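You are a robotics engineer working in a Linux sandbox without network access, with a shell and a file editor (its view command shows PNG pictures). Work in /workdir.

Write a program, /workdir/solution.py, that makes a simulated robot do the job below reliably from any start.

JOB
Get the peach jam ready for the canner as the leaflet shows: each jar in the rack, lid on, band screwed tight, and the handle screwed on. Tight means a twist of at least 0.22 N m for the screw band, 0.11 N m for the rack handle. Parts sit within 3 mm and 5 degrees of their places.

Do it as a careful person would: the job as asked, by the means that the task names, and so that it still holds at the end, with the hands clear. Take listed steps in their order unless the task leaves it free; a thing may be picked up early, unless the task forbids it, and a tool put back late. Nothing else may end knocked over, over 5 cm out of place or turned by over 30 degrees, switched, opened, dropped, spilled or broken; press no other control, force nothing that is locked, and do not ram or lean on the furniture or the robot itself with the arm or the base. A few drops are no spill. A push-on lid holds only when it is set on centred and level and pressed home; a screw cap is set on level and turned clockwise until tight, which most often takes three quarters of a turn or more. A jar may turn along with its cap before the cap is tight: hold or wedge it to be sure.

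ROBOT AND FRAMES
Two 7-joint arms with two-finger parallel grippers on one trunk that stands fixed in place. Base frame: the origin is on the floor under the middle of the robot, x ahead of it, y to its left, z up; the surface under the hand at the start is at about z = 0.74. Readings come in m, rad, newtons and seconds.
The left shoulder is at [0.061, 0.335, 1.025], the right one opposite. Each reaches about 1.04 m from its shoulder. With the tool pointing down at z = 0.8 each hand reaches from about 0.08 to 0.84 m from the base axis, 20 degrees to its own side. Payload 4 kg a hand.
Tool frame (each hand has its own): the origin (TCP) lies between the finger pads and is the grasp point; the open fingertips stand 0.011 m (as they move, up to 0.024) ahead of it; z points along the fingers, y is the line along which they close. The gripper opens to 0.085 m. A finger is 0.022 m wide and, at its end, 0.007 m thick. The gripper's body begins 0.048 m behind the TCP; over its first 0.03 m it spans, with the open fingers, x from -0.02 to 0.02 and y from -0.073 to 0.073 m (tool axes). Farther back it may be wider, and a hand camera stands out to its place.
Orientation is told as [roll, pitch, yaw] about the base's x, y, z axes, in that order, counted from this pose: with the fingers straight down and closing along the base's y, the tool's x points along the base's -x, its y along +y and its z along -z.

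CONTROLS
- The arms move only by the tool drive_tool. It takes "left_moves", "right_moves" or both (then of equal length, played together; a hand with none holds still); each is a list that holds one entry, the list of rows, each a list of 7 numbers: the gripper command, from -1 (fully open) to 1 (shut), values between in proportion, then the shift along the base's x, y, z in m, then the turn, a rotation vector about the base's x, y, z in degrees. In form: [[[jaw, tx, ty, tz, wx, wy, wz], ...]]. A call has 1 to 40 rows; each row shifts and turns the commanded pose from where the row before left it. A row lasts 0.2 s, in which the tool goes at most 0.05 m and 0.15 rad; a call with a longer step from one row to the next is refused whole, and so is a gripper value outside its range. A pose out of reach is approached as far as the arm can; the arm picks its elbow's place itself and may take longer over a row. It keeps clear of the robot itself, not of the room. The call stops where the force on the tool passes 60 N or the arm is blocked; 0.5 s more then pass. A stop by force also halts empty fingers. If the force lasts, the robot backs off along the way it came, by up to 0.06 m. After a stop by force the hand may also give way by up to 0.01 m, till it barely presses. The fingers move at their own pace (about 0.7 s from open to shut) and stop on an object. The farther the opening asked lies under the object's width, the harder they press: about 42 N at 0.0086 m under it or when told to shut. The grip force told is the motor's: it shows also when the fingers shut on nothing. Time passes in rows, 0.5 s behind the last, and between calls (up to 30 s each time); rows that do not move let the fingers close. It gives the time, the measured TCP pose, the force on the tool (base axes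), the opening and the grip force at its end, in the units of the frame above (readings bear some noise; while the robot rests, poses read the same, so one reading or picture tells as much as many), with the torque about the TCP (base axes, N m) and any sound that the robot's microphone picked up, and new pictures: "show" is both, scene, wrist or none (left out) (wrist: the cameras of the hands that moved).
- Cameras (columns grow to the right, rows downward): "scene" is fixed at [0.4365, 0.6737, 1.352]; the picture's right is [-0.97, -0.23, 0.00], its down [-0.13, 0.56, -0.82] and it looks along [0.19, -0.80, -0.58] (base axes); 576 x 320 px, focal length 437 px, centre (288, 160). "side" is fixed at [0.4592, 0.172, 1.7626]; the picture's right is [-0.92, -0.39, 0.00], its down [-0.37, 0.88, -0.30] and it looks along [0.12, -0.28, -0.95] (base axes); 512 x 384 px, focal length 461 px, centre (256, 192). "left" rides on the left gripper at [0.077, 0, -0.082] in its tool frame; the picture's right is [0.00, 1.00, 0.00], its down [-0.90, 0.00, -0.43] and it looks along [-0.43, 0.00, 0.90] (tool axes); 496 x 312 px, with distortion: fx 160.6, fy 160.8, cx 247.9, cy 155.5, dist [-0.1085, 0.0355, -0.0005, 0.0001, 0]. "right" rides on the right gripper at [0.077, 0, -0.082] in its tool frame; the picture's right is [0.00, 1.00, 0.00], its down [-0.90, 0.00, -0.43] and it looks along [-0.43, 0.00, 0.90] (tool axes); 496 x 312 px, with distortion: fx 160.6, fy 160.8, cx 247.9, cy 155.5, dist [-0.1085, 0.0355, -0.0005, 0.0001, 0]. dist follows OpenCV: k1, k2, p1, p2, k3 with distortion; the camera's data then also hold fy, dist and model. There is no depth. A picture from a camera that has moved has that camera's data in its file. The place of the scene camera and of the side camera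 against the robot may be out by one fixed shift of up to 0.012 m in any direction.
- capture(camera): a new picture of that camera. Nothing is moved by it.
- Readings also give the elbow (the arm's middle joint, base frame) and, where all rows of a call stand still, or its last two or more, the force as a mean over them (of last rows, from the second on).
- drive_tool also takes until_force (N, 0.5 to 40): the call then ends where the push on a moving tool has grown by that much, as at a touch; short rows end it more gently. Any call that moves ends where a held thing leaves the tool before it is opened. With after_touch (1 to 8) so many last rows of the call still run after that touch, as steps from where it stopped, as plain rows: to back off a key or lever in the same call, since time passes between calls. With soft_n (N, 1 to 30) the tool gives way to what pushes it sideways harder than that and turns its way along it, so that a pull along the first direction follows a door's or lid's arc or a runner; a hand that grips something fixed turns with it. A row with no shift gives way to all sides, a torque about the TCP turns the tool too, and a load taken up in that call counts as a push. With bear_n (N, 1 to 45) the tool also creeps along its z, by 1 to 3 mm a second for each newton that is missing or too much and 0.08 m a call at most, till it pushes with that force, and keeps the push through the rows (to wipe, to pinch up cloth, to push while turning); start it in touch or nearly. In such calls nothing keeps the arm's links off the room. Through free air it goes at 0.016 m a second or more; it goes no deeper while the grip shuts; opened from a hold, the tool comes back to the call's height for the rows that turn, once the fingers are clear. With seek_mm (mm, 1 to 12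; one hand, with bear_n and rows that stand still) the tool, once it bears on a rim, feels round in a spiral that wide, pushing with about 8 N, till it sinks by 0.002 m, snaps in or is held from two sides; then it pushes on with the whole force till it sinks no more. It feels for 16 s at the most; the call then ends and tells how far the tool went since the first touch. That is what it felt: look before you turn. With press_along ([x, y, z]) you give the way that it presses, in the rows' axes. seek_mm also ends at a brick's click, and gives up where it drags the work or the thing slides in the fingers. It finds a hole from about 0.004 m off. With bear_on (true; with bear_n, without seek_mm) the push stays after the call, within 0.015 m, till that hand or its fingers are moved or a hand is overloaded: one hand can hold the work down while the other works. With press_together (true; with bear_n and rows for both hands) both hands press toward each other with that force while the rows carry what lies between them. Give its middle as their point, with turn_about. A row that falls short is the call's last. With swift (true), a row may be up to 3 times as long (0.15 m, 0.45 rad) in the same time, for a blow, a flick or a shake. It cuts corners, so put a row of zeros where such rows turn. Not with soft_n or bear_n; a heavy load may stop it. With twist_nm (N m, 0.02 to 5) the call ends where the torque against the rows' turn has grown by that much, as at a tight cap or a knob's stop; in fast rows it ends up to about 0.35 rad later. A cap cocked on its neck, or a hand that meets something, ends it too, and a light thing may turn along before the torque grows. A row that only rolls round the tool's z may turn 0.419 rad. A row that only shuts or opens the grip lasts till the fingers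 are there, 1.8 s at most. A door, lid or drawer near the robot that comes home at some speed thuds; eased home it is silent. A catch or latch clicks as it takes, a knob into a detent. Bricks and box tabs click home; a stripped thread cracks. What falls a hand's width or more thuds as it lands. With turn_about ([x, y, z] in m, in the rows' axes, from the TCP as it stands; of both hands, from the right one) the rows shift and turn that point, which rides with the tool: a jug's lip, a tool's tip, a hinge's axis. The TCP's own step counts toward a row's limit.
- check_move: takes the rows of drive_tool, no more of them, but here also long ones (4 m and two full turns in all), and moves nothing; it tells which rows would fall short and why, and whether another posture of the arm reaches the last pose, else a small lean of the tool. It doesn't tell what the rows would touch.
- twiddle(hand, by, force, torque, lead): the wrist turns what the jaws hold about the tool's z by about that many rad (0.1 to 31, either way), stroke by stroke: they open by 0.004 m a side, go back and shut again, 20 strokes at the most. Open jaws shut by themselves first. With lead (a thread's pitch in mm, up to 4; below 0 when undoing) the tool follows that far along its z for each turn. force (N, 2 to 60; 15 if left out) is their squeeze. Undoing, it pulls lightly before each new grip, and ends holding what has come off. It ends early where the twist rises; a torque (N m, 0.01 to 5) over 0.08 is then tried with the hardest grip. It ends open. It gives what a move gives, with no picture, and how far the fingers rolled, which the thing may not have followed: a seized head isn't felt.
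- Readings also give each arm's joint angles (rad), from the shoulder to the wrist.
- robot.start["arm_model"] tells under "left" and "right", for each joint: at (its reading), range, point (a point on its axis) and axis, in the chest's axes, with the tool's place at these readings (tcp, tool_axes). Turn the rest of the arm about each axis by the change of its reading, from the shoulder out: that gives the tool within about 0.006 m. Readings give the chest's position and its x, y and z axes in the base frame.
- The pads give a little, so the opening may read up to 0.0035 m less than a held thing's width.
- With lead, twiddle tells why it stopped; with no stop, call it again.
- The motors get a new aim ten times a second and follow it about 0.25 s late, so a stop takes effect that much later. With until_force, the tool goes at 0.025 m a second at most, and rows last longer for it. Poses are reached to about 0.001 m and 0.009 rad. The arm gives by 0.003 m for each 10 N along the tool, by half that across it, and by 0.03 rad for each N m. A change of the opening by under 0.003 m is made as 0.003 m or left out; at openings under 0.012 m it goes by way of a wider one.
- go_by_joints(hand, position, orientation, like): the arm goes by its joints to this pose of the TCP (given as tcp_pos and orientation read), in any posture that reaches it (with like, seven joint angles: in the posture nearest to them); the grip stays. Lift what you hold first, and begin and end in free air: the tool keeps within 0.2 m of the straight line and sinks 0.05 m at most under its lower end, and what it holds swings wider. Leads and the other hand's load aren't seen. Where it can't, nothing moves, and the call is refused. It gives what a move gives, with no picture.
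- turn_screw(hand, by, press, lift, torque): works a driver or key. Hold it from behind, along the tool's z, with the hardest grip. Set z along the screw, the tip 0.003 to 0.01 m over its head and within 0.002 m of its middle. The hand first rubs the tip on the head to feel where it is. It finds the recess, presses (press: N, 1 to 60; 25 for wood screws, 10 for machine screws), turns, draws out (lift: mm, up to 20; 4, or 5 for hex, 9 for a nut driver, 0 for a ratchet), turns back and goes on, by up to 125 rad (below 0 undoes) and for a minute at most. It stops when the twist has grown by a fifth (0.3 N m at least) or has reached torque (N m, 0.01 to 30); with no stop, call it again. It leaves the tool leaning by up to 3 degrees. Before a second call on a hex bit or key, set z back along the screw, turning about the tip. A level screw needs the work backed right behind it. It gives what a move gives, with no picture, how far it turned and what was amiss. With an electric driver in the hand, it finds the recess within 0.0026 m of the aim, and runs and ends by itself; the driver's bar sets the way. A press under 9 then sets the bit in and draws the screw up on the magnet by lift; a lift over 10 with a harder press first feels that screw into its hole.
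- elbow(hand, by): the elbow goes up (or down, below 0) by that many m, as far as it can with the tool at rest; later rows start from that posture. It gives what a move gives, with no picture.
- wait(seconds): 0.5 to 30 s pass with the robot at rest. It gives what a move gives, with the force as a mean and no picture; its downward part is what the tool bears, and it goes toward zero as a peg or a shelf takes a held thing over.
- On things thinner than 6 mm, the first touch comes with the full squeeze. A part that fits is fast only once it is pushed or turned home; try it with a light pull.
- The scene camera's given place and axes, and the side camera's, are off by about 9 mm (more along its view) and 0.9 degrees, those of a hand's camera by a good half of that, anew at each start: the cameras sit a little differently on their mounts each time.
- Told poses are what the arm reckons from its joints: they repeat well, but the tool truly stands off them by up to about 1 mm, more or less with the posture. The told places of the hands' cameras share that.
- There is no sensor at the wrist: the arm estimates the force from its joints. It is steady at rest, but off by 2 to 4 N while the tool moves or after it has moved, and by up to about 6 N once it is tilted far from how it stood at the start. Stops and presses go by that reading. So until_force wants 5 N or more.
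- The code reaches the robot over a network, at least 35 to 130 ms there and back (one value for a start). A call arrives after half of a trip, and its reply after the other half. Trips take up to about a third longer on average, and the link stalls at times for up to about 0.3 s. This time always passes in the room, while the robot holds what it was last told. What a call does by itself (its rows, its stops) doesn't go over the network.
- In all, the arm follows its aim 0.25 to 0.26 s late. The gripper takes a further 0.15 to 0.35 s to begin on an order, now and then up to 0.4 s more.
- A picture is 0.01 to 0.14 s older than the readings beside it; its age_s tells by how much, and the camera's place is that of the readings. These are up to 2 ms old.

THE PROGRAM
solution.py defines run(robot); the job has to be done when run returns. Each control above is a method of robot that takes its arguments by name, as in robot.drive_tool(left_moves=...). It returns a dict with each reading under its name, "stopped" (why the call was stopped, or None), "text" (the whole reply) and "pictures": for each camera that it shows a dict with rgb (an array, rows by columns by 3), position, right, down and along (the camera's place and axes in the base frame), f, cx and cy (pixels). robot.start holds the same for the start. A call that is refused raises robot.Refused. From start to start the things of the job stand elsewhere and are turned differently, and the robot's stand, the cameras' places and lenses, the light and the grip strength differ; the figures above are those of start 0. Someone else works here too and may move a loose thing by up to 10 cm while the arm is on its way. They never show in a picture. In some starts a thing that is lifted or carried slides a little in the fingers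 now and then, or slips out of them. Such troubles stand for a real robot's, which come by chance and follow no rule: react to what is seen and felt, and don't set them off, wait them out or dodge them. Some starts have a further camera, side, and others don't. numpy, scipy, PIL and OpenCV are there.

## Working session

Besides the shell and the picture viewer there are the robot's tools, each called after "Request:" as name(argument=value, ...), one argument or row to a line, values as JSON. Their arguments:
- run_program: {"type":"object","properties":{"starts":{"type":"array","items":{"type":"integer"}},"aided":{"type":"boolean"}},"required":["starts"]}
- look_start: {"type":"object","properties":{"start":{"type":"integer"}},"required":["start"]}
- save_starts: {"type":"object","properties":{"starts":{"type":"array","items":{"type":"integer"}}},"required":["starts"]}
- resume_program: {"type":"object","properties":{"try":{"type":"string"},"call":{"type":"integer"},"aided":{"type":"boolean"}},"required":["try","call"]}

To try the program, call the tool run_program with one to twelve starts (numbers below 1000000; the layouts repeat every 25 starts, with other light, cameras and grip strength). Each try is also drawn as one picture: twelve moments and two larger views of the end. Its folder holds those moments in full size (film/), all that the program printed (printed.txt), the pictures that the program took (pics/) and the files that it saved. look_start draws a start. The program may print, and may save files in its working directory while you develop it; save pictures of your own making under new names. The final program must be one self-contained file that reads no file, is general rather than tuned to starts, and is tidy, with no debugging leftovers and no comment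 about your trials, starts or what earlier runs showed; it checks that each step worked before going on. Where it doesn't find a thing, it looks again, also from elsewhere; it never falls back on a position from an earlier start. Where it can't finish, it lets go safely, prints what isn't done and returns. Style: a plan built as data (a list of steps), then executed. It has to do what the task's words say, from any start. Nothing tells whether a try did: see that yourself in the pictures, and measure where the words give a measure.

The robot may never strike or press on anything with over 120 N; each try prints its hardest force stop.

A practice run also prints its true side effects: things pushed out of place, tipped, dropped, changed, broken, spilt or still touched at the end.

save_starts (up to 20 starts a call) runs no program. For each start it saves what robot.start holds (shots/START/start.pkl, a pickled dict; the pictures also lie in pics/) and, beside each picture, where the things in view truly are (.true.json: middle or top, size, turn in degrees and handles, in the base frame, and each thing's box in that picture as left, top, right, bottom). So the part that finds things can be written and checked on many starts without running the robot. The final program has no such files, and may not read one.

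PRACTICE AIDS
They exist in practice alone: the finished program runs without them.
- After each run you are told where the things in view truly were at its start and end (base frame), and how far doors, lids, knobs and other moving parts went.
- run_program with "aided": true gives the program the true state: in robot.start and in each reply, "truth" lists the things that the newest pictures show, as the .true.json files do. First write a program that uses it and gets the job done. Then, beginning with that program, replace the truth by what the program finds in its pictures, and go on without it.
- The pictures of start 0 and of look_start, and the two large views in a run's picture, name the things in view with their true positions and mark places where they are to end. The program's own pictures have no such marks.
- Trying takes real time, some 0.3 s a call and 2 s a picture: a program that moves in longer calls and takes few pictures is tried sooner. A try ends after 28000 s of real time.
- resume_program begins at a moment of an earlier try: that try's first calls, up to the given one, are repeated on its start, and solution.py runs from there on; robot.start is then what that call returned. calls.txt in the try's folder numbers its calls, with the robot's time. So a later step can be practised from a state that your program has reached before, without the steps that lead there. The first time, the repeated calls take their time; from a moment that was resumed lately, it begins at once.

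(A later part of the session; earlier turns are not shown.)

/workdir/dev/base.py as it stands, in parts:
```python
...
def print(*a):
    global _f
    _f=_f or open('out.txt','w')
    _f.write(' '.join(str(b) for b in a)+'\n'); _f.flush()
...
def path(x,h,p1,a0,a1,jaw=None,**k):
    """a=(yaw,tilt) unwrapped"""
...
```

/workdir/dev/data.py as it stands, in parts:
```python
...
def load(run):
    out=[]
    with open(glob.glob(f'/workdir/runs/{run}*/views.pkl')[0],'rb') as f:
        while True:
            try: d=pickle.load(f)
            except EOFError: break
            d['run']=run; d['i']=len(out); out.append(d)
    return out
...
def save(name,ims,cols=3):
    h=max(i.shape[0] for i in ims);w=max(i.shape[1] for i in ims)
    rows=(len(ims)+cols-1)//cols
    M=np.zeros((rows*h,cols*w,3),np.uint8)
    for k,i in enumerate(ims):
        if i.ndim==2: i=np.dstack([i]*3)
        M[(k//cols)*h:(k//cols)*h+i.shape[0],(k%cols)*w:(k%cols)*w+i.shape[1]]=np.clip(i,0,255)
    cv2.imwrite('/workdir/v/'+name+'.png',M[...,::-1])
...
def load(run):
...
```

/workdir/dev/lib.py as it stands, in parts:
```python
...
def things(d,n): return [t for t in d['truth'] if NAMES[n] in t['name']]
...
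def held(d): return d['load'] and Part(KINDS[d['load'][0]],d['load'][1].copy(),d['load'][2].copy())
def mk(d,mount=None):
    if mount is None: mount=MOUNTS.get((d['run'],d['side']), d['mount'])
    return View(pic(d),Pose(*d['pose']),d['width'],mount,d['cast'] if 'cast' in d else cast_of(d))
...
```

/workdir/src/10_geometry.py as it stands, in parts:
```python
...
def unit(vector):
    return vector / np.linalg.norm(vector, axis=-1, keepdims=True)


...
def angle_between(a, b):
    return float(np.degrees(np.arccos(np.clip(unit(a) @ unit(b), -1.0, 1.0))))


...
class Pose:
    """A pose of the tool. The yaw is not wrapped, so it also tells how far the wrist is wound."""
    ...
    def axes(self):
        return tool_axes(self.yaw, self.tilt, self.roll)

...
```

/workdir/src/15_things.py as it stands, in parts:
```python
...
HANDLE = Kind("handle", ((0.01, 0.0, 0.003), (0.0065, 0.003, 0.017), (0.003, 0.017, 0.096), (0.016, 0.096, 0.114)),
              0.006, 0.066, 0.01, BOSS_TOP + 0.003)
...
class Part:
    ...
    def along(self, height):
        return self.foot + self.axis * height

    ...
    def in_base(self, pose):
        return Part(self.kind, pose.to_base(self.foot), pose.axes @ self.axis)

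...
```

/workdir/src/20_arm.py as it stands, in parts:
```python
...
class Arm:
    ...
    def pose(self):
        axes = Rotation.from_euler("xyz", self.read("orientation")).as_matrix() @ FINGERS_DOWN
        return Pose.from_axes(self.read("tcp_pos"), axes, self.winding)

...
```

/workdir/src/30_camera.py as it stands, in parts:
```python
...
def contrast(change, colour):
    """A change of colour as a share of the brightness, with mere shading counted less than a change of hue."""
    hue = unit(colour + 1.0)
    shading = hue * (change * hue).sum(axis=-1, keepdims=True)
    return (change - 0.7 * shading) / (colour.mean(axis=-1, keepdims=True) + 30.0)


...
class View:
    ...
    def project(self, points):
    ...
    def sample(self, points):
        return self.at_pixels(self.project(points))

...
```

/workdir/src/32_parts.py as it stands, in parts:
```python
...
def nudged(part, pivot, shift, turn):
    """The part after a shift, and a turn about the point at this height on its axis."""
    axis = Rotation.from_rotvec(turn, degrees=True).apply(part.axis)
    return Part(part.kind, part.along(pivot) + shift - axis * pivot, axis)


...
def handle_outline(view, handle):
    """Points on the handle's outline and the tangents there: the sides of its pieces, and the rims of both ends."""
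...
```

```bash
cd /workdir && cat src/30_camera.py
```

```text
# ---------------------------------------------------------------------------
# Pictures of the hands' cameras
# ---------------------------------------------------------------------------

FAINT = 0.06


def contrast(change, colour):
    """A change of colour as a share of the brightness, with mere shading counted less than a change of hue."""
    hue = unit(colour + 1.0)
    shading = hue * (change * hue).sum(axis=-1, keepdims=True)
    return (change - 0.7 * shading) / (colour.mean(axis=-1, keepdims=True) + 30.0)


def warmth(colour):
    """About 0.1 for metal and paper, 0.4 for wood and over 1 for jam."""
    return np.log((colour[..., 0] + 8.0) / (colour[..., 2] + 8.0))


@lru_cache(maxsize=4)
def pixel_rays(lens, rows, columns):
    """The ray of each pixel, in the camera's frame."""
    fx, fy, cx, cy, *distortion = lens
    pixels = np.stack(np.meshgrid(np.arange(columns), np.arange(rows)), axis=-1).reshape(-1, 1, 2).astype(float)
    matrix = np.array([[fx, 0.0, cx], [0.0, fy, cy], [0.0, 0.0, 1.0]])
    flat = cv2.undistortPointsIter(pixels, matrix, np.array(distortion), None, None, (cv2.TERM_CRITERIA_COUNT, 20, 0.0))
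    return np.dstack([flat.reshape(rows, columns, 2), np.ones((rows, columns))]).astype(np.float32)


def camera_in_tool(mount):
    """The camera's place and axes in the tool's frame; mount is its shift and turn from where it should be."""
    return CAMERA_PLACE + CAMERA_AXES @ mount[:3], CAMERA_AXES @ Rotation.from_rotvec(mount[3:]).as_matrix()


@lru_cache(maxsize=32)
def hand_outline(lens, rows, columns, mount, opening):
    """The pixels that show the hand itself."""
    place, axes = camera_in_tool(np.array(mount))
    inverse = 1.0 / (pixel_rays(lens, rows, columns) @ axes.T.astype(np.float32) + 1e-9)
    covered = np.zeros((rows, columns), bool)
    for span in gripper_spans(opening):
        low, high = [(span[:, end] - place).astype(np.float32) * inverse for end in (0, 1)]
        covered |= np.maximum(np.minimum(low, high).max(axis=2), 0.0) < np.maximum(low, high).min(axis=2)
    return covered


class View:
    """A picture, and the place from which it was taken."""

    def __init__(self, picture, pose, opening, mount, cast):
        self.lens = (picture["f"], picture["fy"], picture["cx"] - 0.5, picture["cy"] - 0.5, *picture["dist"])
        self.rgb = (picture["rgb"] * np.exp(cast * np.array([-0.5, 0.0, 0.5]))).astype(np.float32)
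        self.pose = pose
        self.remount(mount)
        self.hand = hand_outline(self.lens, *self.rgb.shape[:2], tuple(mount), round(opening, 3))
        self.hide([])

    def remount(self, mount):
        place, axes = camera_in_tool(mount)
        self.place, self.axes = self.pose.to_base(place), self.pose.axes @ axes

    def hide(self, parts):
        """Leave out the pixels that show the hand or these parts."""
        covered = self.hand.astype(np.uint8)
        for part in parts:
            cv2.fillConvexPoly(covered, cv2.convexHull(self.project(part.points()).round().astype(np.int32)), 1)
        self.clear = 1.0 - cv2.dilate(covered, np.ones((5, 5), np.uint8)).astype(np.float32)

    def project(self, points):
        fx, fy, cx, cy, k1, k2, p1, p2, k3 = self.lens
        local = (points - self.place) @ self.axes
        x, y = [np.clip(local[..., k] / np.maximum(local[..., 2], 1e-4), -4.0, 4.0) for k in (0, 1)]
        square = x * x + y * y
        gain = 1.0 + square * (k1 + square * (k2 + square * k3))
        return np.stack([cx + fx * (x * gain + 2.0 * p1 * x * y + p2 * (square + 2.0 * x * x)),
                         cy + fy * (y * gain + p1 * (square + 2.0 * y * y) + 2.0 * p2 * x * y)], axis=-1)

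    def onto(self, point, z):
        """Where the ray through a point meets this height."""
        return self.place + (point - self.place) * (z - self.place[2]) / (point[2] - self.place[2])

    def middle(self, z):
        """The point at this height that shows in the middle of the picture."""
        return self.onto(self.place + self.axes[:, 2], z)

    def at_pixels(self, pixels):
        """The colours at a table of pixels, and which of them are in clear view."""
        pixels = pixels.astype(np.float32)
        colours = cv2.remap(self.rgb, pixels, None, cv2.INTER_CUBIC, borderMode=cv2.BORDER_REPLICATE)
        return np.maximum(colours, 0.0), cv2.remap(self.clear, pixels, None, cv2.INTER_LINEAR) > 0.99

    def sample(self, points):
        return self.at_pixels(self.project(points))

    def edges_near(self, points, tangents, span):
        """For each point of a curve: the edge within span pixels of it, its normal, and how plain it is."""
        pixels = self.project(points)
        normals = unit(self.project(points + 1e-4 * tangents) - pixels) @ [[0.0, 1.0], [-1.0, 0.0]]
        offsets = np.arange(-span - 1.0, span + 1.05, 0.1)
        colours, clear = self.at_pixels(pixels[:, None] + normals[:, None] * offsets[:, None])
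        colours = cv2.GaussianBlur(colours, (0, 0), sigmaX=2.0, sigmaY=0.6)
        slope = np.linalg.norm(contrast(colours[:, 15:] - colours[:, :-15], colours.mean(axis=1, keepdims=True)), axis=2)
        offsets = offsets[:-15] + 0.75
        crests = np.zeros_like(slope)
        crests[:, 1:-1] = slope[:, 1:-1] * (slope[:, 1:-1] >= np.maximum(slope[:, :-2], slope[:, 2:]))
        best = (np.sqrt(crests) * np.exp(-0.5 * (offsets / span) ** 2)).argmax(axis=1)
        strength = crests[np.arange(len(best)), best] ** 2
        plain = np.where(clear.all(axis=1), strength / (strength + FAINT ** 2), np.nan)
        return pixels + normals * offsets[best, None], normals, plain


def snap(view, outline, leeway, spans):
    """Fit a curve to the edges in a picture, looking for them within ever smaller spans of pixels.

    outline(x) gives the curve's points and tangents; leeway tells how far from zero each x is
    expected. Tells the best x, and the share of the curve in view that then lies on an edge.
    """
    def misses(x):
        return ((view.project(outline(x)[0]) - edges) * normals).sum(axis=1)

    def costs(x):
        miss = misses(x)
        return np.concatenate([np.sqrt(weights * np.log1p((miss / 0.5) ** 2)) * np.sign(miss), x / leeway])

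    x = np.zeros(len(leeway))
    for span in spans:
        edges, normals, plain = view.edges_near(*outline(x), span)
        weights = np.nan_to_num(plain)
        x = least_squares(costs, x, x_scale=leeway, ftol=1e-4).x
    in_view = max(np.isfinite(plain).sum(), 0.4 * len(plain))
    return x, float((weights * (np.abs(misses(x)) < 0.6)).sum() / in_view)


class Plan:
    """A picture redrawn as a map of a level square; rows run along x and columns along y."""

    def __init__(self, view, centre, half, step):
        ticks = np.arange(-round(half / step), round(half / step) + 1) * step
        self.corner, self.step = centre - [ticks[-1], ticks[-1], 0.0], step
        self.points = centre + np.dstack([*np.meshgrid(ticks, ticks, indexing="ij"), np.zeros((len(ticks),) * 2)])
        self.rgb, self.clear = view.sample(self.points)

    def at(self, row, column):
        return self.corner + np.array([row, column, 0.0]) * self.step

    def disc(self, radius):
        size = 2 * round(radius / self.step) + 1
        return cv2.getStructuringElement(cv2.MORPH_ELLIPSE, (size, size))

    def blurred(self, image, sigma):
        return cv2.GaussianBlur(image.astype(np.float32), (0, 0), sigma / self.step)

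    def stencil(self, offsets, weights=1.0):
        """A kernel that takes the weighted mean over these offsets."""
        cells = np.round(offsets[:, :2] / self.step).astype(int)
        reach = np.abs(cells).max()
        kernel = np.zeros((2 * reach + 1,) * 2, np.float32)
        np.add.at(kernel, tuple((cells + reach).T), weights / np.float32(len(cells)))
        return kernel

    def grain(self, sigma):
        """The direction of the edge at each spot, as a complex number of twice its angle, near 1 for a plain edge."""
        colour = self.blurred(self.rgb, sigma)
        slopes = [contrast(2.5 * sigma * slope, colour) for slope in np.gradient(colour, self.step, axis=(0, 1))]
        doubled = (slopes[0] + 1j * slopes[1]) ** 2
        return doubled.sum(axis=2) / (np.abs(doubled).sum(axis=2) + FAINT ** 2) * self.clear

    def support(self, grain, offsets, normals):
        """For a curve shifted to each spot: the share of it that lies on edges of the right direction."""
        doubled = (normals[:, 0] + 1j * normals[:, 1]) ** 2
        agreement = sum(correlate(part(grain), self.stencil(offsets, part(doubled))) for part in (np.real, np.imag))
        return agreement / np.maximum(correlate(self.clear, self.stencil(offsets)), 0.6)

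    def peaks(self, score, least, spacing):
        """The places and heights of the score's peaks, the highest first."""
        rows, columns = np.nonzero((score >= cv2.dilate(score, self.disc(spacing))) & (score > least))
        return sorted(((self.at(*cell), float(score[cell])) for cell in zip(rows, columns)), key=lambda peak: -peak[1])

    def best(self, scores):
        """For pairs of a label and a map of scores: each top score, its place and its label; the highest first."""
        tops = [(float(score.max()), self.at(*np.unravel_index(score.argmax(), score.shape)), label)
                for label, score in scores]
        return sorted(tops, key=lambda top: -top[0])


def correlate(image, kernel):
    return cv2.filter2D(image.astype(np.float32), -1, kernel, borderType=cv2.BORDER_CONSTANT)


# ---------------------------------------------------------------------------
# Seeing the rack
# ---------------------------------------------------------------------------

def darkness(plan):
    """How much darker each spot is than what lies round it, for spots the size of the rack's holes."""
    grey = plan.rgb.mean(axis=2)
    around = cv2.morphologyEx(grey, cv2.MORPH_CLOSE, plan.disc(0.007))
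    return (around - grey) / (around + 5.0) * plan.clear


def see_holes(view, centre):
    """The middles of the round, dark spots that may be holes of a rack at this place."""
    plan = Plan(view, centre, Rack.RADIUS + 0.012, 0.0005)
    dark = darkness(plan)
    spots = (dark > np.maximum(0.5 * cv2.dilate(dark, plan.disc(0.003)), 0.2)).astype(np.uint8)
    count, labels, stats, middles = cv2.connectedComponentsWithStats(spots)
    clear = cv2.erode(plan.clear.astype(np.uint8), plan.disc(0.001))
    holes = []
    for label in range(1, count):
        if 0.6 < stats[label, cv2.CC_STAT_AREA] * plan.step ** 2 / (np.pi * Rack.HOLE_RADIUS ** 2) < 1.6:
            cells = np.nonzero(labels == label)
            narrow, wide = np.linalg.eigvalsh(np.cov(cells))
            if wide < 1.5 * narrow and clear[cells].all():
                holes.append(plan.at(*middles[label][::-1]))
    return np.array(holes).reshape(-1, 3)


def fit_rack(view, rack):
    """The rack's exact place from a rough one, with the holes that agree on it and their numbers."""
    holes = see_holes(view, rack.centre) @ [1.0, 1j, 0.0]
    pattern = Rack(np.zeros(3), 0.0).holes() @ [1.0, 1j, 0.0]
    centre, turn = complex(*rack.centre[:2]), np.exp(1j * np.radians(rack.yaw))
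    for within in (0.006, 0.004, 0.0025, 0.002):
        gaps = np.abs(holes[:, None] - (centre + turn * pattern))
        near = gaps.min(axis=1) < within
        if near.sum() < 5:
            return rack, [], []
        seen, numbers = holes[near], gaps.argmin(axis=1)[near]
        turn, centre = np.linalg.lstsq(np.vander(pattern[numbers], 2), seen, rcond=None)[0]
    turn /= abs(turn)
    centre = (seen - turn * pattern[numbers]).mean()
    rack = Rack(np.array([centre.real, centre.imag, RACK_FLOOR]), rack.yaw + wrapped(np.angle(turn, deg=True) - rack.yaw))
    return rack, np.array([[hole.real, hole.imag, RACK_FLOOR] for hole in seen]), numbers


def find_rack(view, around, reach, near_yaw=0.0):
    """The rack, by the pattern of its holes, within reach of a place; or None."""
    plan = Plan(view, at_height(around, RACK_FLOOR), reach + Rack.RADIUS, 0.0015)
    dark = darkness(plan)
    spots = np.minimum(plan.blurred(dark, 0.0025) - plan.blurred(dark, 0.005), 0.15)
    guesses = plan.best((yaw, correlate(spots, plan.stencil(Rack(np.zeros(3), yaw).holes())))
                        for yaw in near_yaw + np.arange(-45.0, 45.0, 2.5))
    fits = [fit_rack(view, Rack(centre, yaw)) for _, centre, yaw in guesses[:3]]
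    rack, holes, _ = max(fits, key=lambda fit: len(fit[1]))
    return rack if len(holes) >= 12 else None


def track_rack(view, rack):
    """The rack, looked for first where it was; or None."""
    near, holes, _ = fit_rack(view, rack)
    if len(holes) >= 8 and apart(near.centre, rack.centre) < 0.004 and abs(near.yaw - rack.yaw) < 3.0:
        return near
    return find_rack(view, rack.centre, 0.11, rack.yaw)


def fit_mount(views, rack):
    """How the camera sits on the hand, and where the rack is, so that all views agree on the holes."""
    def placed(x):
        return Rack(rack.centre + [x[6], x[7], 0.0], rack.yaw + np.degrees(x[8]))

    def misses(x):
        for view in views:
            view.remount(x[:6])
        holes = placed(x).holes()
        return np.concatenate([view.project(holes[numbers]) - pixels for view, pixels, numbers in sightings]).ravel()

    x = np.zeros(9)
    for needed in (2, len(views) - 1):
        racks = [(view, find_rack(view, placed(x).centre, 0.03, rack.yaw)) for view in views]
        fits = [(view, *fit_rack(view, seen)[1:]) for view, seen in racks if seen]
        sightings = [(view, view.project(holes), numbers) for view, holes, numbers in fits if len(holes)]
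        if len(sightings) < needed:
            raise Trouble("the rack's holes are not to be seen")
        x = least_squares(misses, x, loss="soft_l1", f_scale=0.3, x_scale=0.001).x
    if max(np.median(np.abs(miss)) for miss in np.array_split(misses(x), 2 * len(sightings))) > 1.0:
        raise Trouble("the views of the rack do not agree")
    return x[:6], placed(x)


def colour_cast(views, rack):
    """How much warmer the rack's bare steel looks in these views than it does in plain light."""
    steel = np.array([rack.centre + radius * spokes(UP, 60) for radius in (0.015, 0.034, 0.054, 0.074)])
    samples = [view.sample(steel) for view in views]
    return float(np.mean([np.median(warmth(colours[clear])) for colours, clear in samples if clear.any()])) - 0.1
```

```bash
cd /workdir/dev && cat > t40.py <<'E'
from lib import *
runs=sorted(os.path.basename(p) for p in glob.glob('/workdir/runs/032_*')+glob.glob('/workdir/runs/029_*'))
H=[]
for run in runs:
    for d in load(run):
        if d['tag'].startswith('see_held_handle'): H.append(d)
pickle.dump(H,open('held.pkl','wb'))
print(H[0]['truth'][0]); print(things(H[0],'handle'))
for d in H:
    t=things(d,'handle')
    if not t: print(d['run'],d['i'],'none'); continue
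    t=t[0]; p=Pose(*d['pose']); h=held(d)
    c=(np.array(t['centre'])-p.point)@p.axes
    e=c-h.along(0.057)
    ax=h.axis; side=np.array([0,1.,0]); n=np.cross(side,ax)
    print(d['run'],d['i'],'tilt %.0f'%p.tilt,'prior lean %.1f'%h.in_base(p).lean,'true',t['tilt'],'c-prior along %.1f side %.1f n %.1f'%(1e3*e@ax,1e3*e@side,1e3*e@n), 'c',(c*1e3).round(1))
E
python3 t40.py
```

```text
{'name': 'small canning rack', 'centre': [0.633, 0.009, 0.757], 'size': [0.192, 0.192, 0.033], 'yaw': -175.0, 'tilt': 0, 'foot_top_z': [0.74, 0.773]}
[{'name': 'rack handle', 'centre': [0.694, -0.328, 0.841], 'size': [0.032, 0.032, 0.114], 'yaw': -89.0, 'tilt': 0, 'foot_top_z': [0.784, 0.898]}]
029_start1 149 tilt 50 prior lean 0.2 true 0 c-prior along 0.7 side -0.0 n 1.4 c [ 5.5 -0.  25.3]
029_start1 150 tilt 50 prior lean 0.1 true 0 c-prior along -0.2 side 0.1 n 0.8 c [ 6.6  0.1 25.4]
029_start12 120 tilt -37 prior lean 86.7 true 87 c-prior along 0.1 side -0.6 n -0.4 c [ 7.  -0.6 24.7]
029_start12 121 tilt 54 prior lean 0.1 true 4 c-prior along -0.4 side 0.3 n 0.7 c [ 5.7  0.6 24.2]
029_start15 110 tilt -37 prior lean 86.8 true 87 c-prior along 1.9 side -0.7 n -0.6 c [ 6.1 -0.7 23. ]
029_start15 111 tilt 50 prior lean 0.4 true 0 c-prior along 1.3 side -0.9 n -0.2 c [ 5.9 -0.3 23.3]
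029_start16 117 tilt 50 prior lean 0.1 true 0 c-prior along -0.4 side -0.5 n 0.2 c [ 6.5 -0.5 25.3]
029_start16 118 tilt 50 prior lean 0.2 true 1 c-prior along -0.9 side 0.0 n 0.6 c [ 6.3 -0.2 25.8]
029_start18 117 tilt 50 prior lean 0.3 true 0 c-prior along 0.1 side -0.7 n 0.0 c [ 6.2 -0.7 24.8]
029_start18 118 tilt 52 prior lean 0.2 true 2 c-prior along -1.7 side -0.4 n 0.3 c [ 6.7 -0.7 25.1]
029_start19 112 tilt 50 prior lean 0.3 true 1 c-prior along 0.5 side -0.5 n 2.1 c [ 4.6 -0.5 25.9]
029_start19 113 tilt 50 prior lean 0.1 true 0 c-prior along -0.3 side -0.2 n 1.5 c [ 5.6 -0.2 26. ]
029_start5 124 tilt -37 prior lean 86.7 true 87 c-prior along 1.1 side 0.2 n -0.6 c [ 6.6  0.2 24.1]
029_start5 133 tilt -37 prior lean 86.6 true 87 c-prior along 0.3 side -0.4 n 0.0 c [ 6.5 -0.4 24.8]
029_start5 134 tilt 53 prior lean 0.1 true 3 c-prior along -1.1 side 1.0 n 1.0 c [ 6.   0.6 24.7]
032_start102 117 tilt -37 prior lean 86.8 true 87 c-prior along 0.2 side 0.2 n -0.2 c [ 6.7  0.2 25.8]
032_start102 118 tilt 50 prior lean 0.3 true 5 c-prior along -0.4 side 0.1 n -2.1 c [ 8.5  0.  24.9]
032_start102 119 tilt 59 prior lean 0.1 true 3 c-prior along -3.3 side 0.8 n 0.5 c [ 8.  -0.1 25.3]
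032_start103 108 tilt -37 prior lean 86.5 true 87 c-prior along 0.3 side -0.9 n -0.5 c [ 6.4 -0.9 24.5]
032_start103 109 tilt 50 prior lean 0.1 true 1 c-prior along -0.3 side -0.6 n -1.4 c [ 7.4 -0.6 24.2]
032_start107 122 tilt -37 prior lean 87.0 true 87 c-prior along 0.7 side -0.5 n -0.4 c [ 6.6 -0.5 24.6]
032_start107 123 tilt 53 prior lean 0.3 true 4 c-prior along 0.1 side 0.2 n 2.2 c [ 4.   0.4 24.9]
032_start110 111 tilt -37 prior lean 86.5 true 87 c-prior along 0.7 side 0.2 n -1.0 c [ 6.6  0.2 24.2]
032_start110 112 tilt 54 prior lean 0.4 true 4 c-prior along -1.8 side 0.2 n -0.3 c [ 7.2  0.3 24.4]
032_start111 119 tilt -37 prior lean 86.7 true 87 c-prior along 2.1 side -0.5 n -0.4 c [ 5.5 -0.5 23.3]
032_start111 120 tilt 53 prior lean 0.2 true 3 c-prior along -1.7 side -0.3 n -0.3 c [ 7.1  0.1 24.1]
032_start111 121 tilt 58 prior lean 0.2 true 4 c-prior along -4.1 side 0.6 n -0.2 c [ 6.9  0.5 22.7]
032_start113 121 tilt -36 prior lean 86.7 true 87 c-prior along -0.2 side -0.0 n -0.6 c [ 7.  -0.  24.6]
032_start113 122 tilt 54 prior lean 0.3 true 2 c-prior along -3.3 side 0.5 n -0.2 c [ 7.6  0.3 24.8]
032_start125 120 tilt -37 prior lean 86.7 true 87 c-prior along 1.2 side 0.5 n -0.9 c [ 6.6  0.5 23.7]
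032_start125 121 tilt 52 prior lean 0.3 true 1 c-prior along 0.6 side -0.2 n 0.1 c [ 5.9 -0.  24.2]
032_start131 116 tilt -37 prior lean 86.9 true 87 c-prior along -0.3 side 0.0 n -0.1 c [ 6.8  0.  25. ]
032_start131 117 tilt 55 prior lean 0.2 true 5 c-prior along -1.4 side -0.1 n 1.3 c [ 4.9  0.3 23.9]
032_start145 112 tilt -37 prior lean 86.6 true 87 c-prior along 1.6 side -0.3 n -0.3 c [ 6.  -0.3 23.9]
032_start145 113 tilt 50 prior lean 0.3 true 0 c-prior along -0.3 side -0.6 n -0.3 c [ 6.8  0.5 24.4]
032_start147 119 tilt -37 prior lean 86.8 true 87 c-prior along 1.2 side -0.1 n -0.3 c [ 6.1 -0.1 22.6]
032_start147 120 tilt 55 prior lean 0.1 true 5 c-prior along -1.5 side -0.1 n -0.0 c [ 7.2 -0.1 22.6]
032_start23 146 tilt -37 prior lean 86.8 true 87 c-prior along 0.1 side 0.3 n -0.5 c [ 6.7  0.3 24.4]
032_start23 147 tilt 53 prior lean 0.0 true 3 c-prior along -2.7 side 1.1 n 0.3 c [ 7.7  0.9 25.5]
032_start23 148 tilt 55 prior lean 0.2 true 5 c-prior along -3.4 side 0.2 n 0.7 c [ 7.2  0.1 25.1]
032_start23 149 tilt 57 prior lean 0.4 true 0 c-prior along -5.6 side 0.2 n -0.3 c [ 9.   0.1 24.9]
032_start23 158 tilt -37 prior lean 86.7 true 87 c-prior along 0.4 side 0.2 n -0.1 c [ 7.3  0.2 24.8]
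032_start23 159 tilt 55 prior lean 0.1 true 4 c-prior along -3.8 side -0.2 n 0.0 c [ 9.4 -0.  25.3]
032_start23 160 tilt 55 prior lean 0.3 true 2 c-prior along -3.6 side 0.4 n -0.1 c [ 8.6  0.2 24.6]
032_start24 110 tilt -36 prior lean 86.9 true 87 c-prior along 1.2 side 0.2 n -0.4 c [ 7.1  0.2 23.8]
032_start24 111 tilt 51 prior lean 0.3 true 1 c-prior along 0.1 side -1.3 n 0.8 c [ 6.5 -0.7 24.6]
```

```bash
cd /workdir/dev && cat > t41.py <<'E'
from lib import *
H=pickle.load(open('held.pkl','rb'))
ims=[]
first={}
for d in H:
    first.setdefault(d['run'],d)
sel=[('032_start111',119),('032_start111',120),('032_start23',146),('032_start23',147),('029_start16',118),('032_start103',109)]
for d in H:
    if (d['run'],d['i']) in sel:
        v=mk(d,d['mount']); h=held(first[d['run']]).in_base(v.pose)
        c=v.project(h.along(0.02)).round().astype(int); half=32;k=7
        im=cv2.warpAffine(v.rgb,np.array([[k,0,-(c[0]-half)*k],[0,k,-(c[1]-half)*k]],float),(2*half*k,)*2,flags=cv2.INTER_CUBIC).clip(0,255).astype(np.uint8)
        for u in v.project(handle_outline(v,h)[0]): cv2.circle(im,tuple(((u-c+half)*k).round().astype(int).tolist()),1,(0,255,0),-1)
        ims.append(im)
save('a',ims,3)
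E
python3 t41.py
```

```text
(no output)
```

View /workdir/v/a.png

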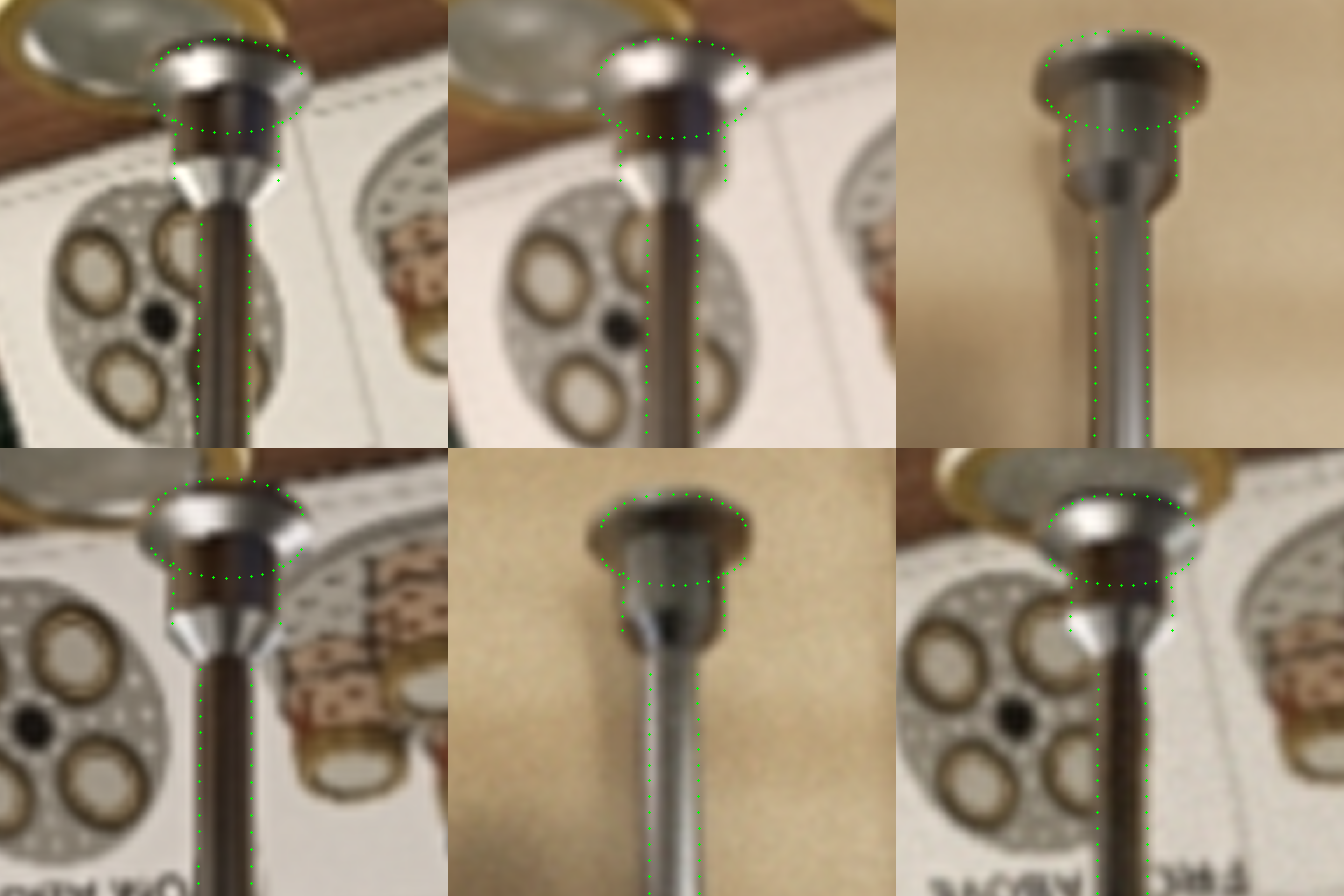

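```bash
cd /workdir/dev && cat > t42.py <<'E'
from lib import *
H=pickle.load(open('held.pkl','rb'))
first={}
G=[]
for d in H:
    if d['pose'][2]<0 or d['run'] not in first: first[d['run']]=d
    if d['run']=='032_start102' and d['i']>117: continue
    t=things(d,'handle')[0]; p=Pose(*d['pose']); h=held(first[d['run']])
    c=(np.array(t['centre'])-p.point)@p.axes
    h=Part(HANDLE,c-h.axis*0.057,h.axis); h.foot[1]=0
    G.append((d,mk(d,d['mount']),h.in_base(p),held(first[d['run']]).in_base(p)))
# mean |gradient| image in the handle's own frame (plane through the axis, facing the camera)
acc=0;acc2=0
hs=np.arange(-0.012,0.04,0.0001); ss=np.arange(-0.016,0.016,0.0001)
for d,v,h,prior in G:
    side=unit(np.cross(h.axis,h.foot-v.place))
    P=h.foot+hs[:,None,None]*h.axis+ss[None,:,None]*side
    col,cl=v.sample(P)
    g=np.sqrt(sum((contrast(x,col)**2).sum(axis=2) for x in np.gradient(cv2.GaussianBlur(col,(0,0),2),axis=(0,1))))
    acc=acc+g/(g+0.008); acc2=acc2+col
im=acc/len(G); im=(255*(im-im.min())/np.ptp(im))
im=np.dstack([im]*3); m=acc2/len(G)
for I in (im,m):
    for k in range(-10,40,5): I[int(round((k/1e3+0.012)/0.0001)),:12]=(0,255,0) if k else (255,0,0)
    for k in range(-15,16,5): I[:12,int(round((k/1e3+0.016)/0.0001))]=(0,255,0)
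save('a',[cv2.resize(x,None,fx=2,fy=2) for x in (im,m)],2)
print(angle_between(h.axis,v.place-h.foot),np.linalg.norm(v.place-h.foot))
if __name__=='__main__':
  for hh in (-2,0,2,8,10,12,14,16,18,20,25,35):
    r=im[int(round((hh/1e3+0.012)/0.0001)),:,0]; r=(r+r[::-1])[160:]/2
    pk=[(round(i/10+.05,1),int(r[i])) for i in range(1,159) if r[i]>r[i-1] and r[i]>=r[i+1] and r[i]>100]
    print(hh,pk)
  r=im[:,150:170,0].mean(axis=1); print([(round(hs[i]*1e3,1),int(r[i])) for i in range(1,len(r)-1) if r[i]>r[i-1] and r[i]>=r[i+1] and r[i]>80])
E
python3 t42.py
```

```text
59.97303028299875 0.14931822804331155
-2 [(0.8, 170), (3.6, 113), (9.2, 213), (9.9, 218), (10.1, 217)]
0 [(0.8, 216), (4.6, 171), (5.3, 173), (6.2, 168), (10.8, 216), (15.2, 162)]
2 [(0.8, 191), (5.5, 218), (10.7, 214)]
8 [(0.9, 150), (3.6, 160), (4.5, 180), (6.2, 222)]
10 [(1.1, 176), (1.9, 185), (3.4, 193), (6.1, 227)]
12 [(1.6, 227), (6.1, 234)]
14 [(1.1, 222), (1.4, 223), (4.5, 198), (6.5, 216)]
16 [(1.0, 233), (3.1, 207), (3.9, 212), (4.3, 213), (4.6, 212), (4.8, 212), (5.2, 212)]
18 [(1.8, 230), (2.5, 238), (8.6, 108)]
20 [(1.7, 207), (3.3, 231), (6.1, 101), (7.1, 107), (8.4, 106), (9.2, 111), (10.2, 103)]
25 [(1.1, 190), (1.8, 193), (3.3, 229), (5.8, 103), (7.0, 102), (7.5, 106), (8.0, 105), (9.0, 102), (10.0, 102)]
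35 [(1.2, 193), (2.8, 221), (3.3, 226), (6.6, 101), (7.8, 101)]
[(np.float64(-5.2), 227), (np.float64(-4.7), 233), (np.float64(-3.7), 227), (np.float64(0.2), 219), (np.float64(4.1), 159), (np.float64(4.6), 158), (np.float64(5.5), 158), (np.float64(6.3), 156), (np.float64(11.4), 213), (np.float64(16.4), 230), (np.float64(20.7), 175), (np.float64(22.3), 176), (np.float64(25.3), 176), (np.float64(27.4), 173), (np.float64(29.2), 174), (np.float64(31.7), 170), (np.float64(33.6), 174), (np.float64(36.5), 174), (np.float64(38.2), 172)]
```

View /workdir/v/a.png

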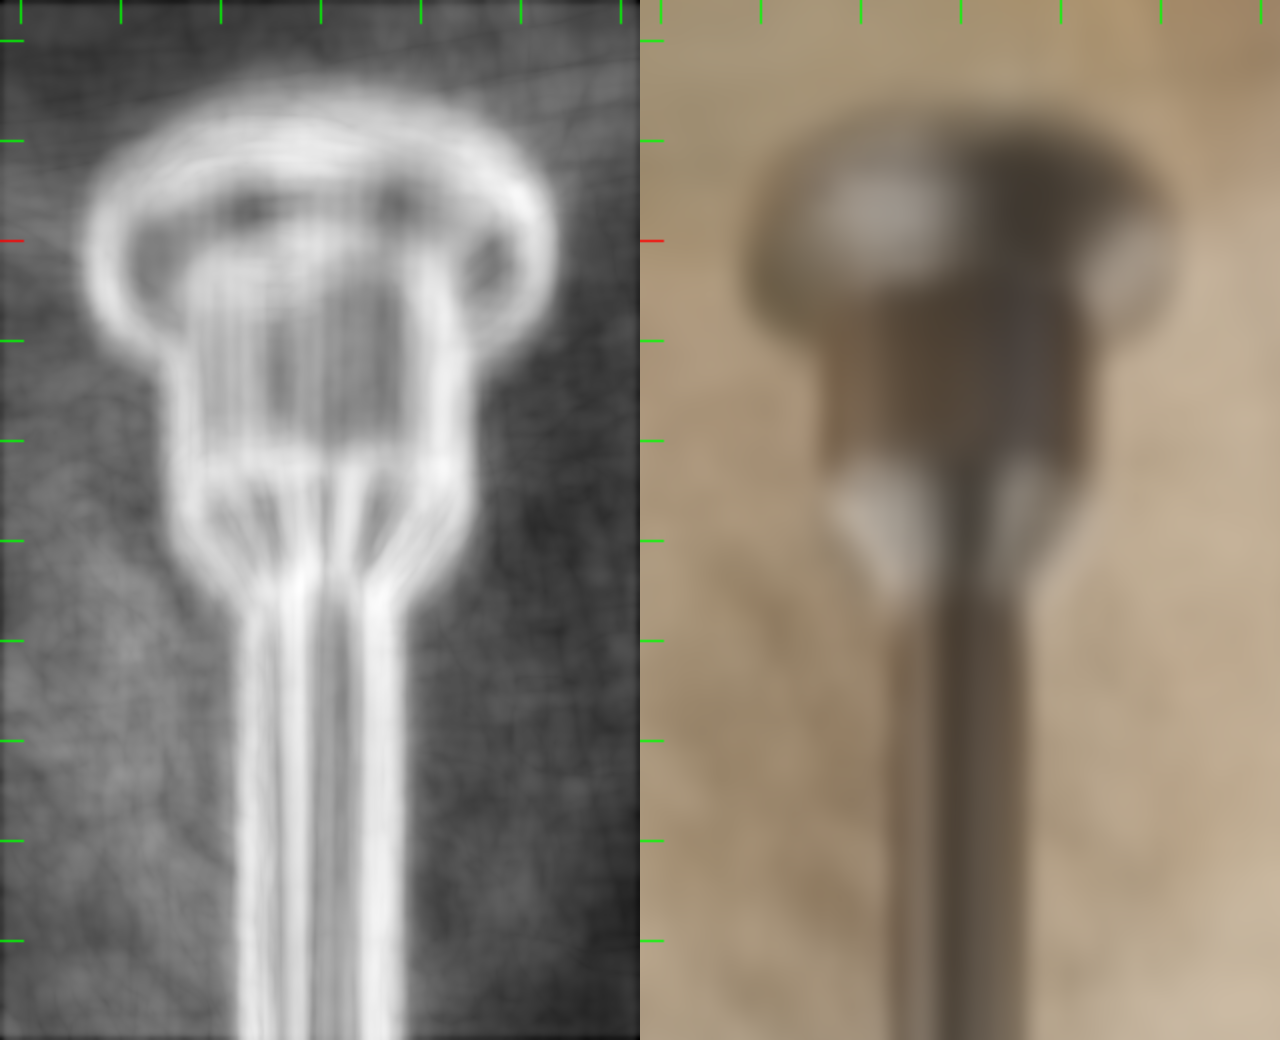

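```bash
cd /workdir/dev && cat > t43.py <<'E'
from lib import *
import sys
H=pickle.load(open('held.pkl','rb'))
first={}
G=[]
for d in H:
    if d['pose'][2]<0 or d['run'] not in first: first[d['run']]=d
    if d['run']=='032_start102' and d['i']>117: continue
    t=things(d,'handle')[0]; p=Pose(*d['pose']); h=held(first[d['run']])
    c=(np.array(t['centre'])-p.point)@p.axes
    h=Part(HANDLE,c-h.axis*0.057,h.axis); h.foot[1]=0
    G.append((d,mk(d,d['mount']),h.in_base(p),held(first[d['run']]).in_base(p)))
def evaluate(f,name):
    rng=np.random.default_rng(1)
    for mode in ('still','slid'):
        E=[]
        for d,v,h,prior in G:
            hinge=v.pose.axes[:,1]; n=np.cross(hinge,h.axis)
            g=prior if mode=='still' else nudged(prior,0.066,h.axis*rng.uniform(-.006,.006)+n*rng.uniform(-.003,.003),hinge*rng.uniform(-6,6))
            s=f(v,g); none=s is None; s=s or g
            e=s.foot-h.foot; e0=g.foot-h.foot
            E.append([1e3*e@n,1e3*e@h.axis,1e3*e@hinge,np.degrees(s.axis@n),none,1e3*e0@n])
        E=np.array(E,float)
        print(name,mode,'mean',E.mean(0).round(1),'sd',E.std(0).round(1),'max',np.abs(E).max(0).round(1),'none',E[:,4].sum())
if __name__=='__main__':
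  evaluate(measure_held_handle,'old')
  for r,t,rs,top in ((0.0112,0.0015,0.0061,0.0175),(0.011,0.002,0.0061,0.0175),(0.0115,0.002,0.0062,0.0175)):
    object.__setattr__(HANDLE,'profile',((r,0,t),(rs,t,top),(0.003,top,0.096),(0.016,0.096,0.114)))
    evaluate(measure_held_handle,str((r,t,rs)))
E
time python3 t43.py
```

```text
old still mean [-1.8  0.8  0.1  1.7  0.2  0.2] sd [2.4 1.4 0.3 2.2 0.4 0.8] max [8.2 3.9 1.2 8.2 1.  2.1] none 10.0
old slid mean [-0.9 -0.4  0.2  0.8  0.5 -0.9] sd [5.2 3.7 0.4 4.2 0.5 3.9] max [10.4  7.4  1.2 10.2  1.   8.5] none 22.0
(0.0112, 0.0015, 0.0061) still mean [-0.3  0.4  0.1  0.5  0.2  0.2] sd [2.9 1.1 0.3 2.2 0.4 0.8] max [14.8  3.5  1.1 11.7  1.   2.1] none 7.0
(0.0112, 0.0015, 0.0061) slid mean [-0.5 -0.   0.1  0.5  0.3 -0.9] sd [4.8 3.5 0.3 3.8 0.5 3.9] max [11.   7.6  0.9  7.9  1.   8.5] none 13.0
(0.011, 0.002, 0.0061) still mean [-0.4  0.3  0.1  0.5  0.2  0.2] sd [1.8 1.  0.3 1.6 0.4 0.8] max [8.9 2.6 1.2 8.8 1.  2.1] none 9.0
(0.011, 0.002, 0.0061) slid mean [-0.7  0.1  0.   0.6  0.4 -0.9] sd [4.7 3.6 0.3 3.7 0.5 3.9] max [11.7  7.8  1.1  8.5  1.   8.5] none 16.0
(0.0115, 0.002, 0.0062) still mean [-0.1  0.2  0.   0.3  0.2  0.2] sd [2.1 1.1 0.3 1.8 0.4 0.8] max [8.4 2.1 0.9 8.4 1.  2.1] none 8.0
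(0.0115, 0.002, 0.0062) slid mean [-0.1 -0.4  0.   0.1  0.3 -0.9] sd [5.1 3.2 0.3 4.2 0.5 3.9] max [9.8 7.5 0.8 9.7 1.  8.5] none 14.0
real	4m1.842s
user	3m59.472s
sys	0m0.172s
```

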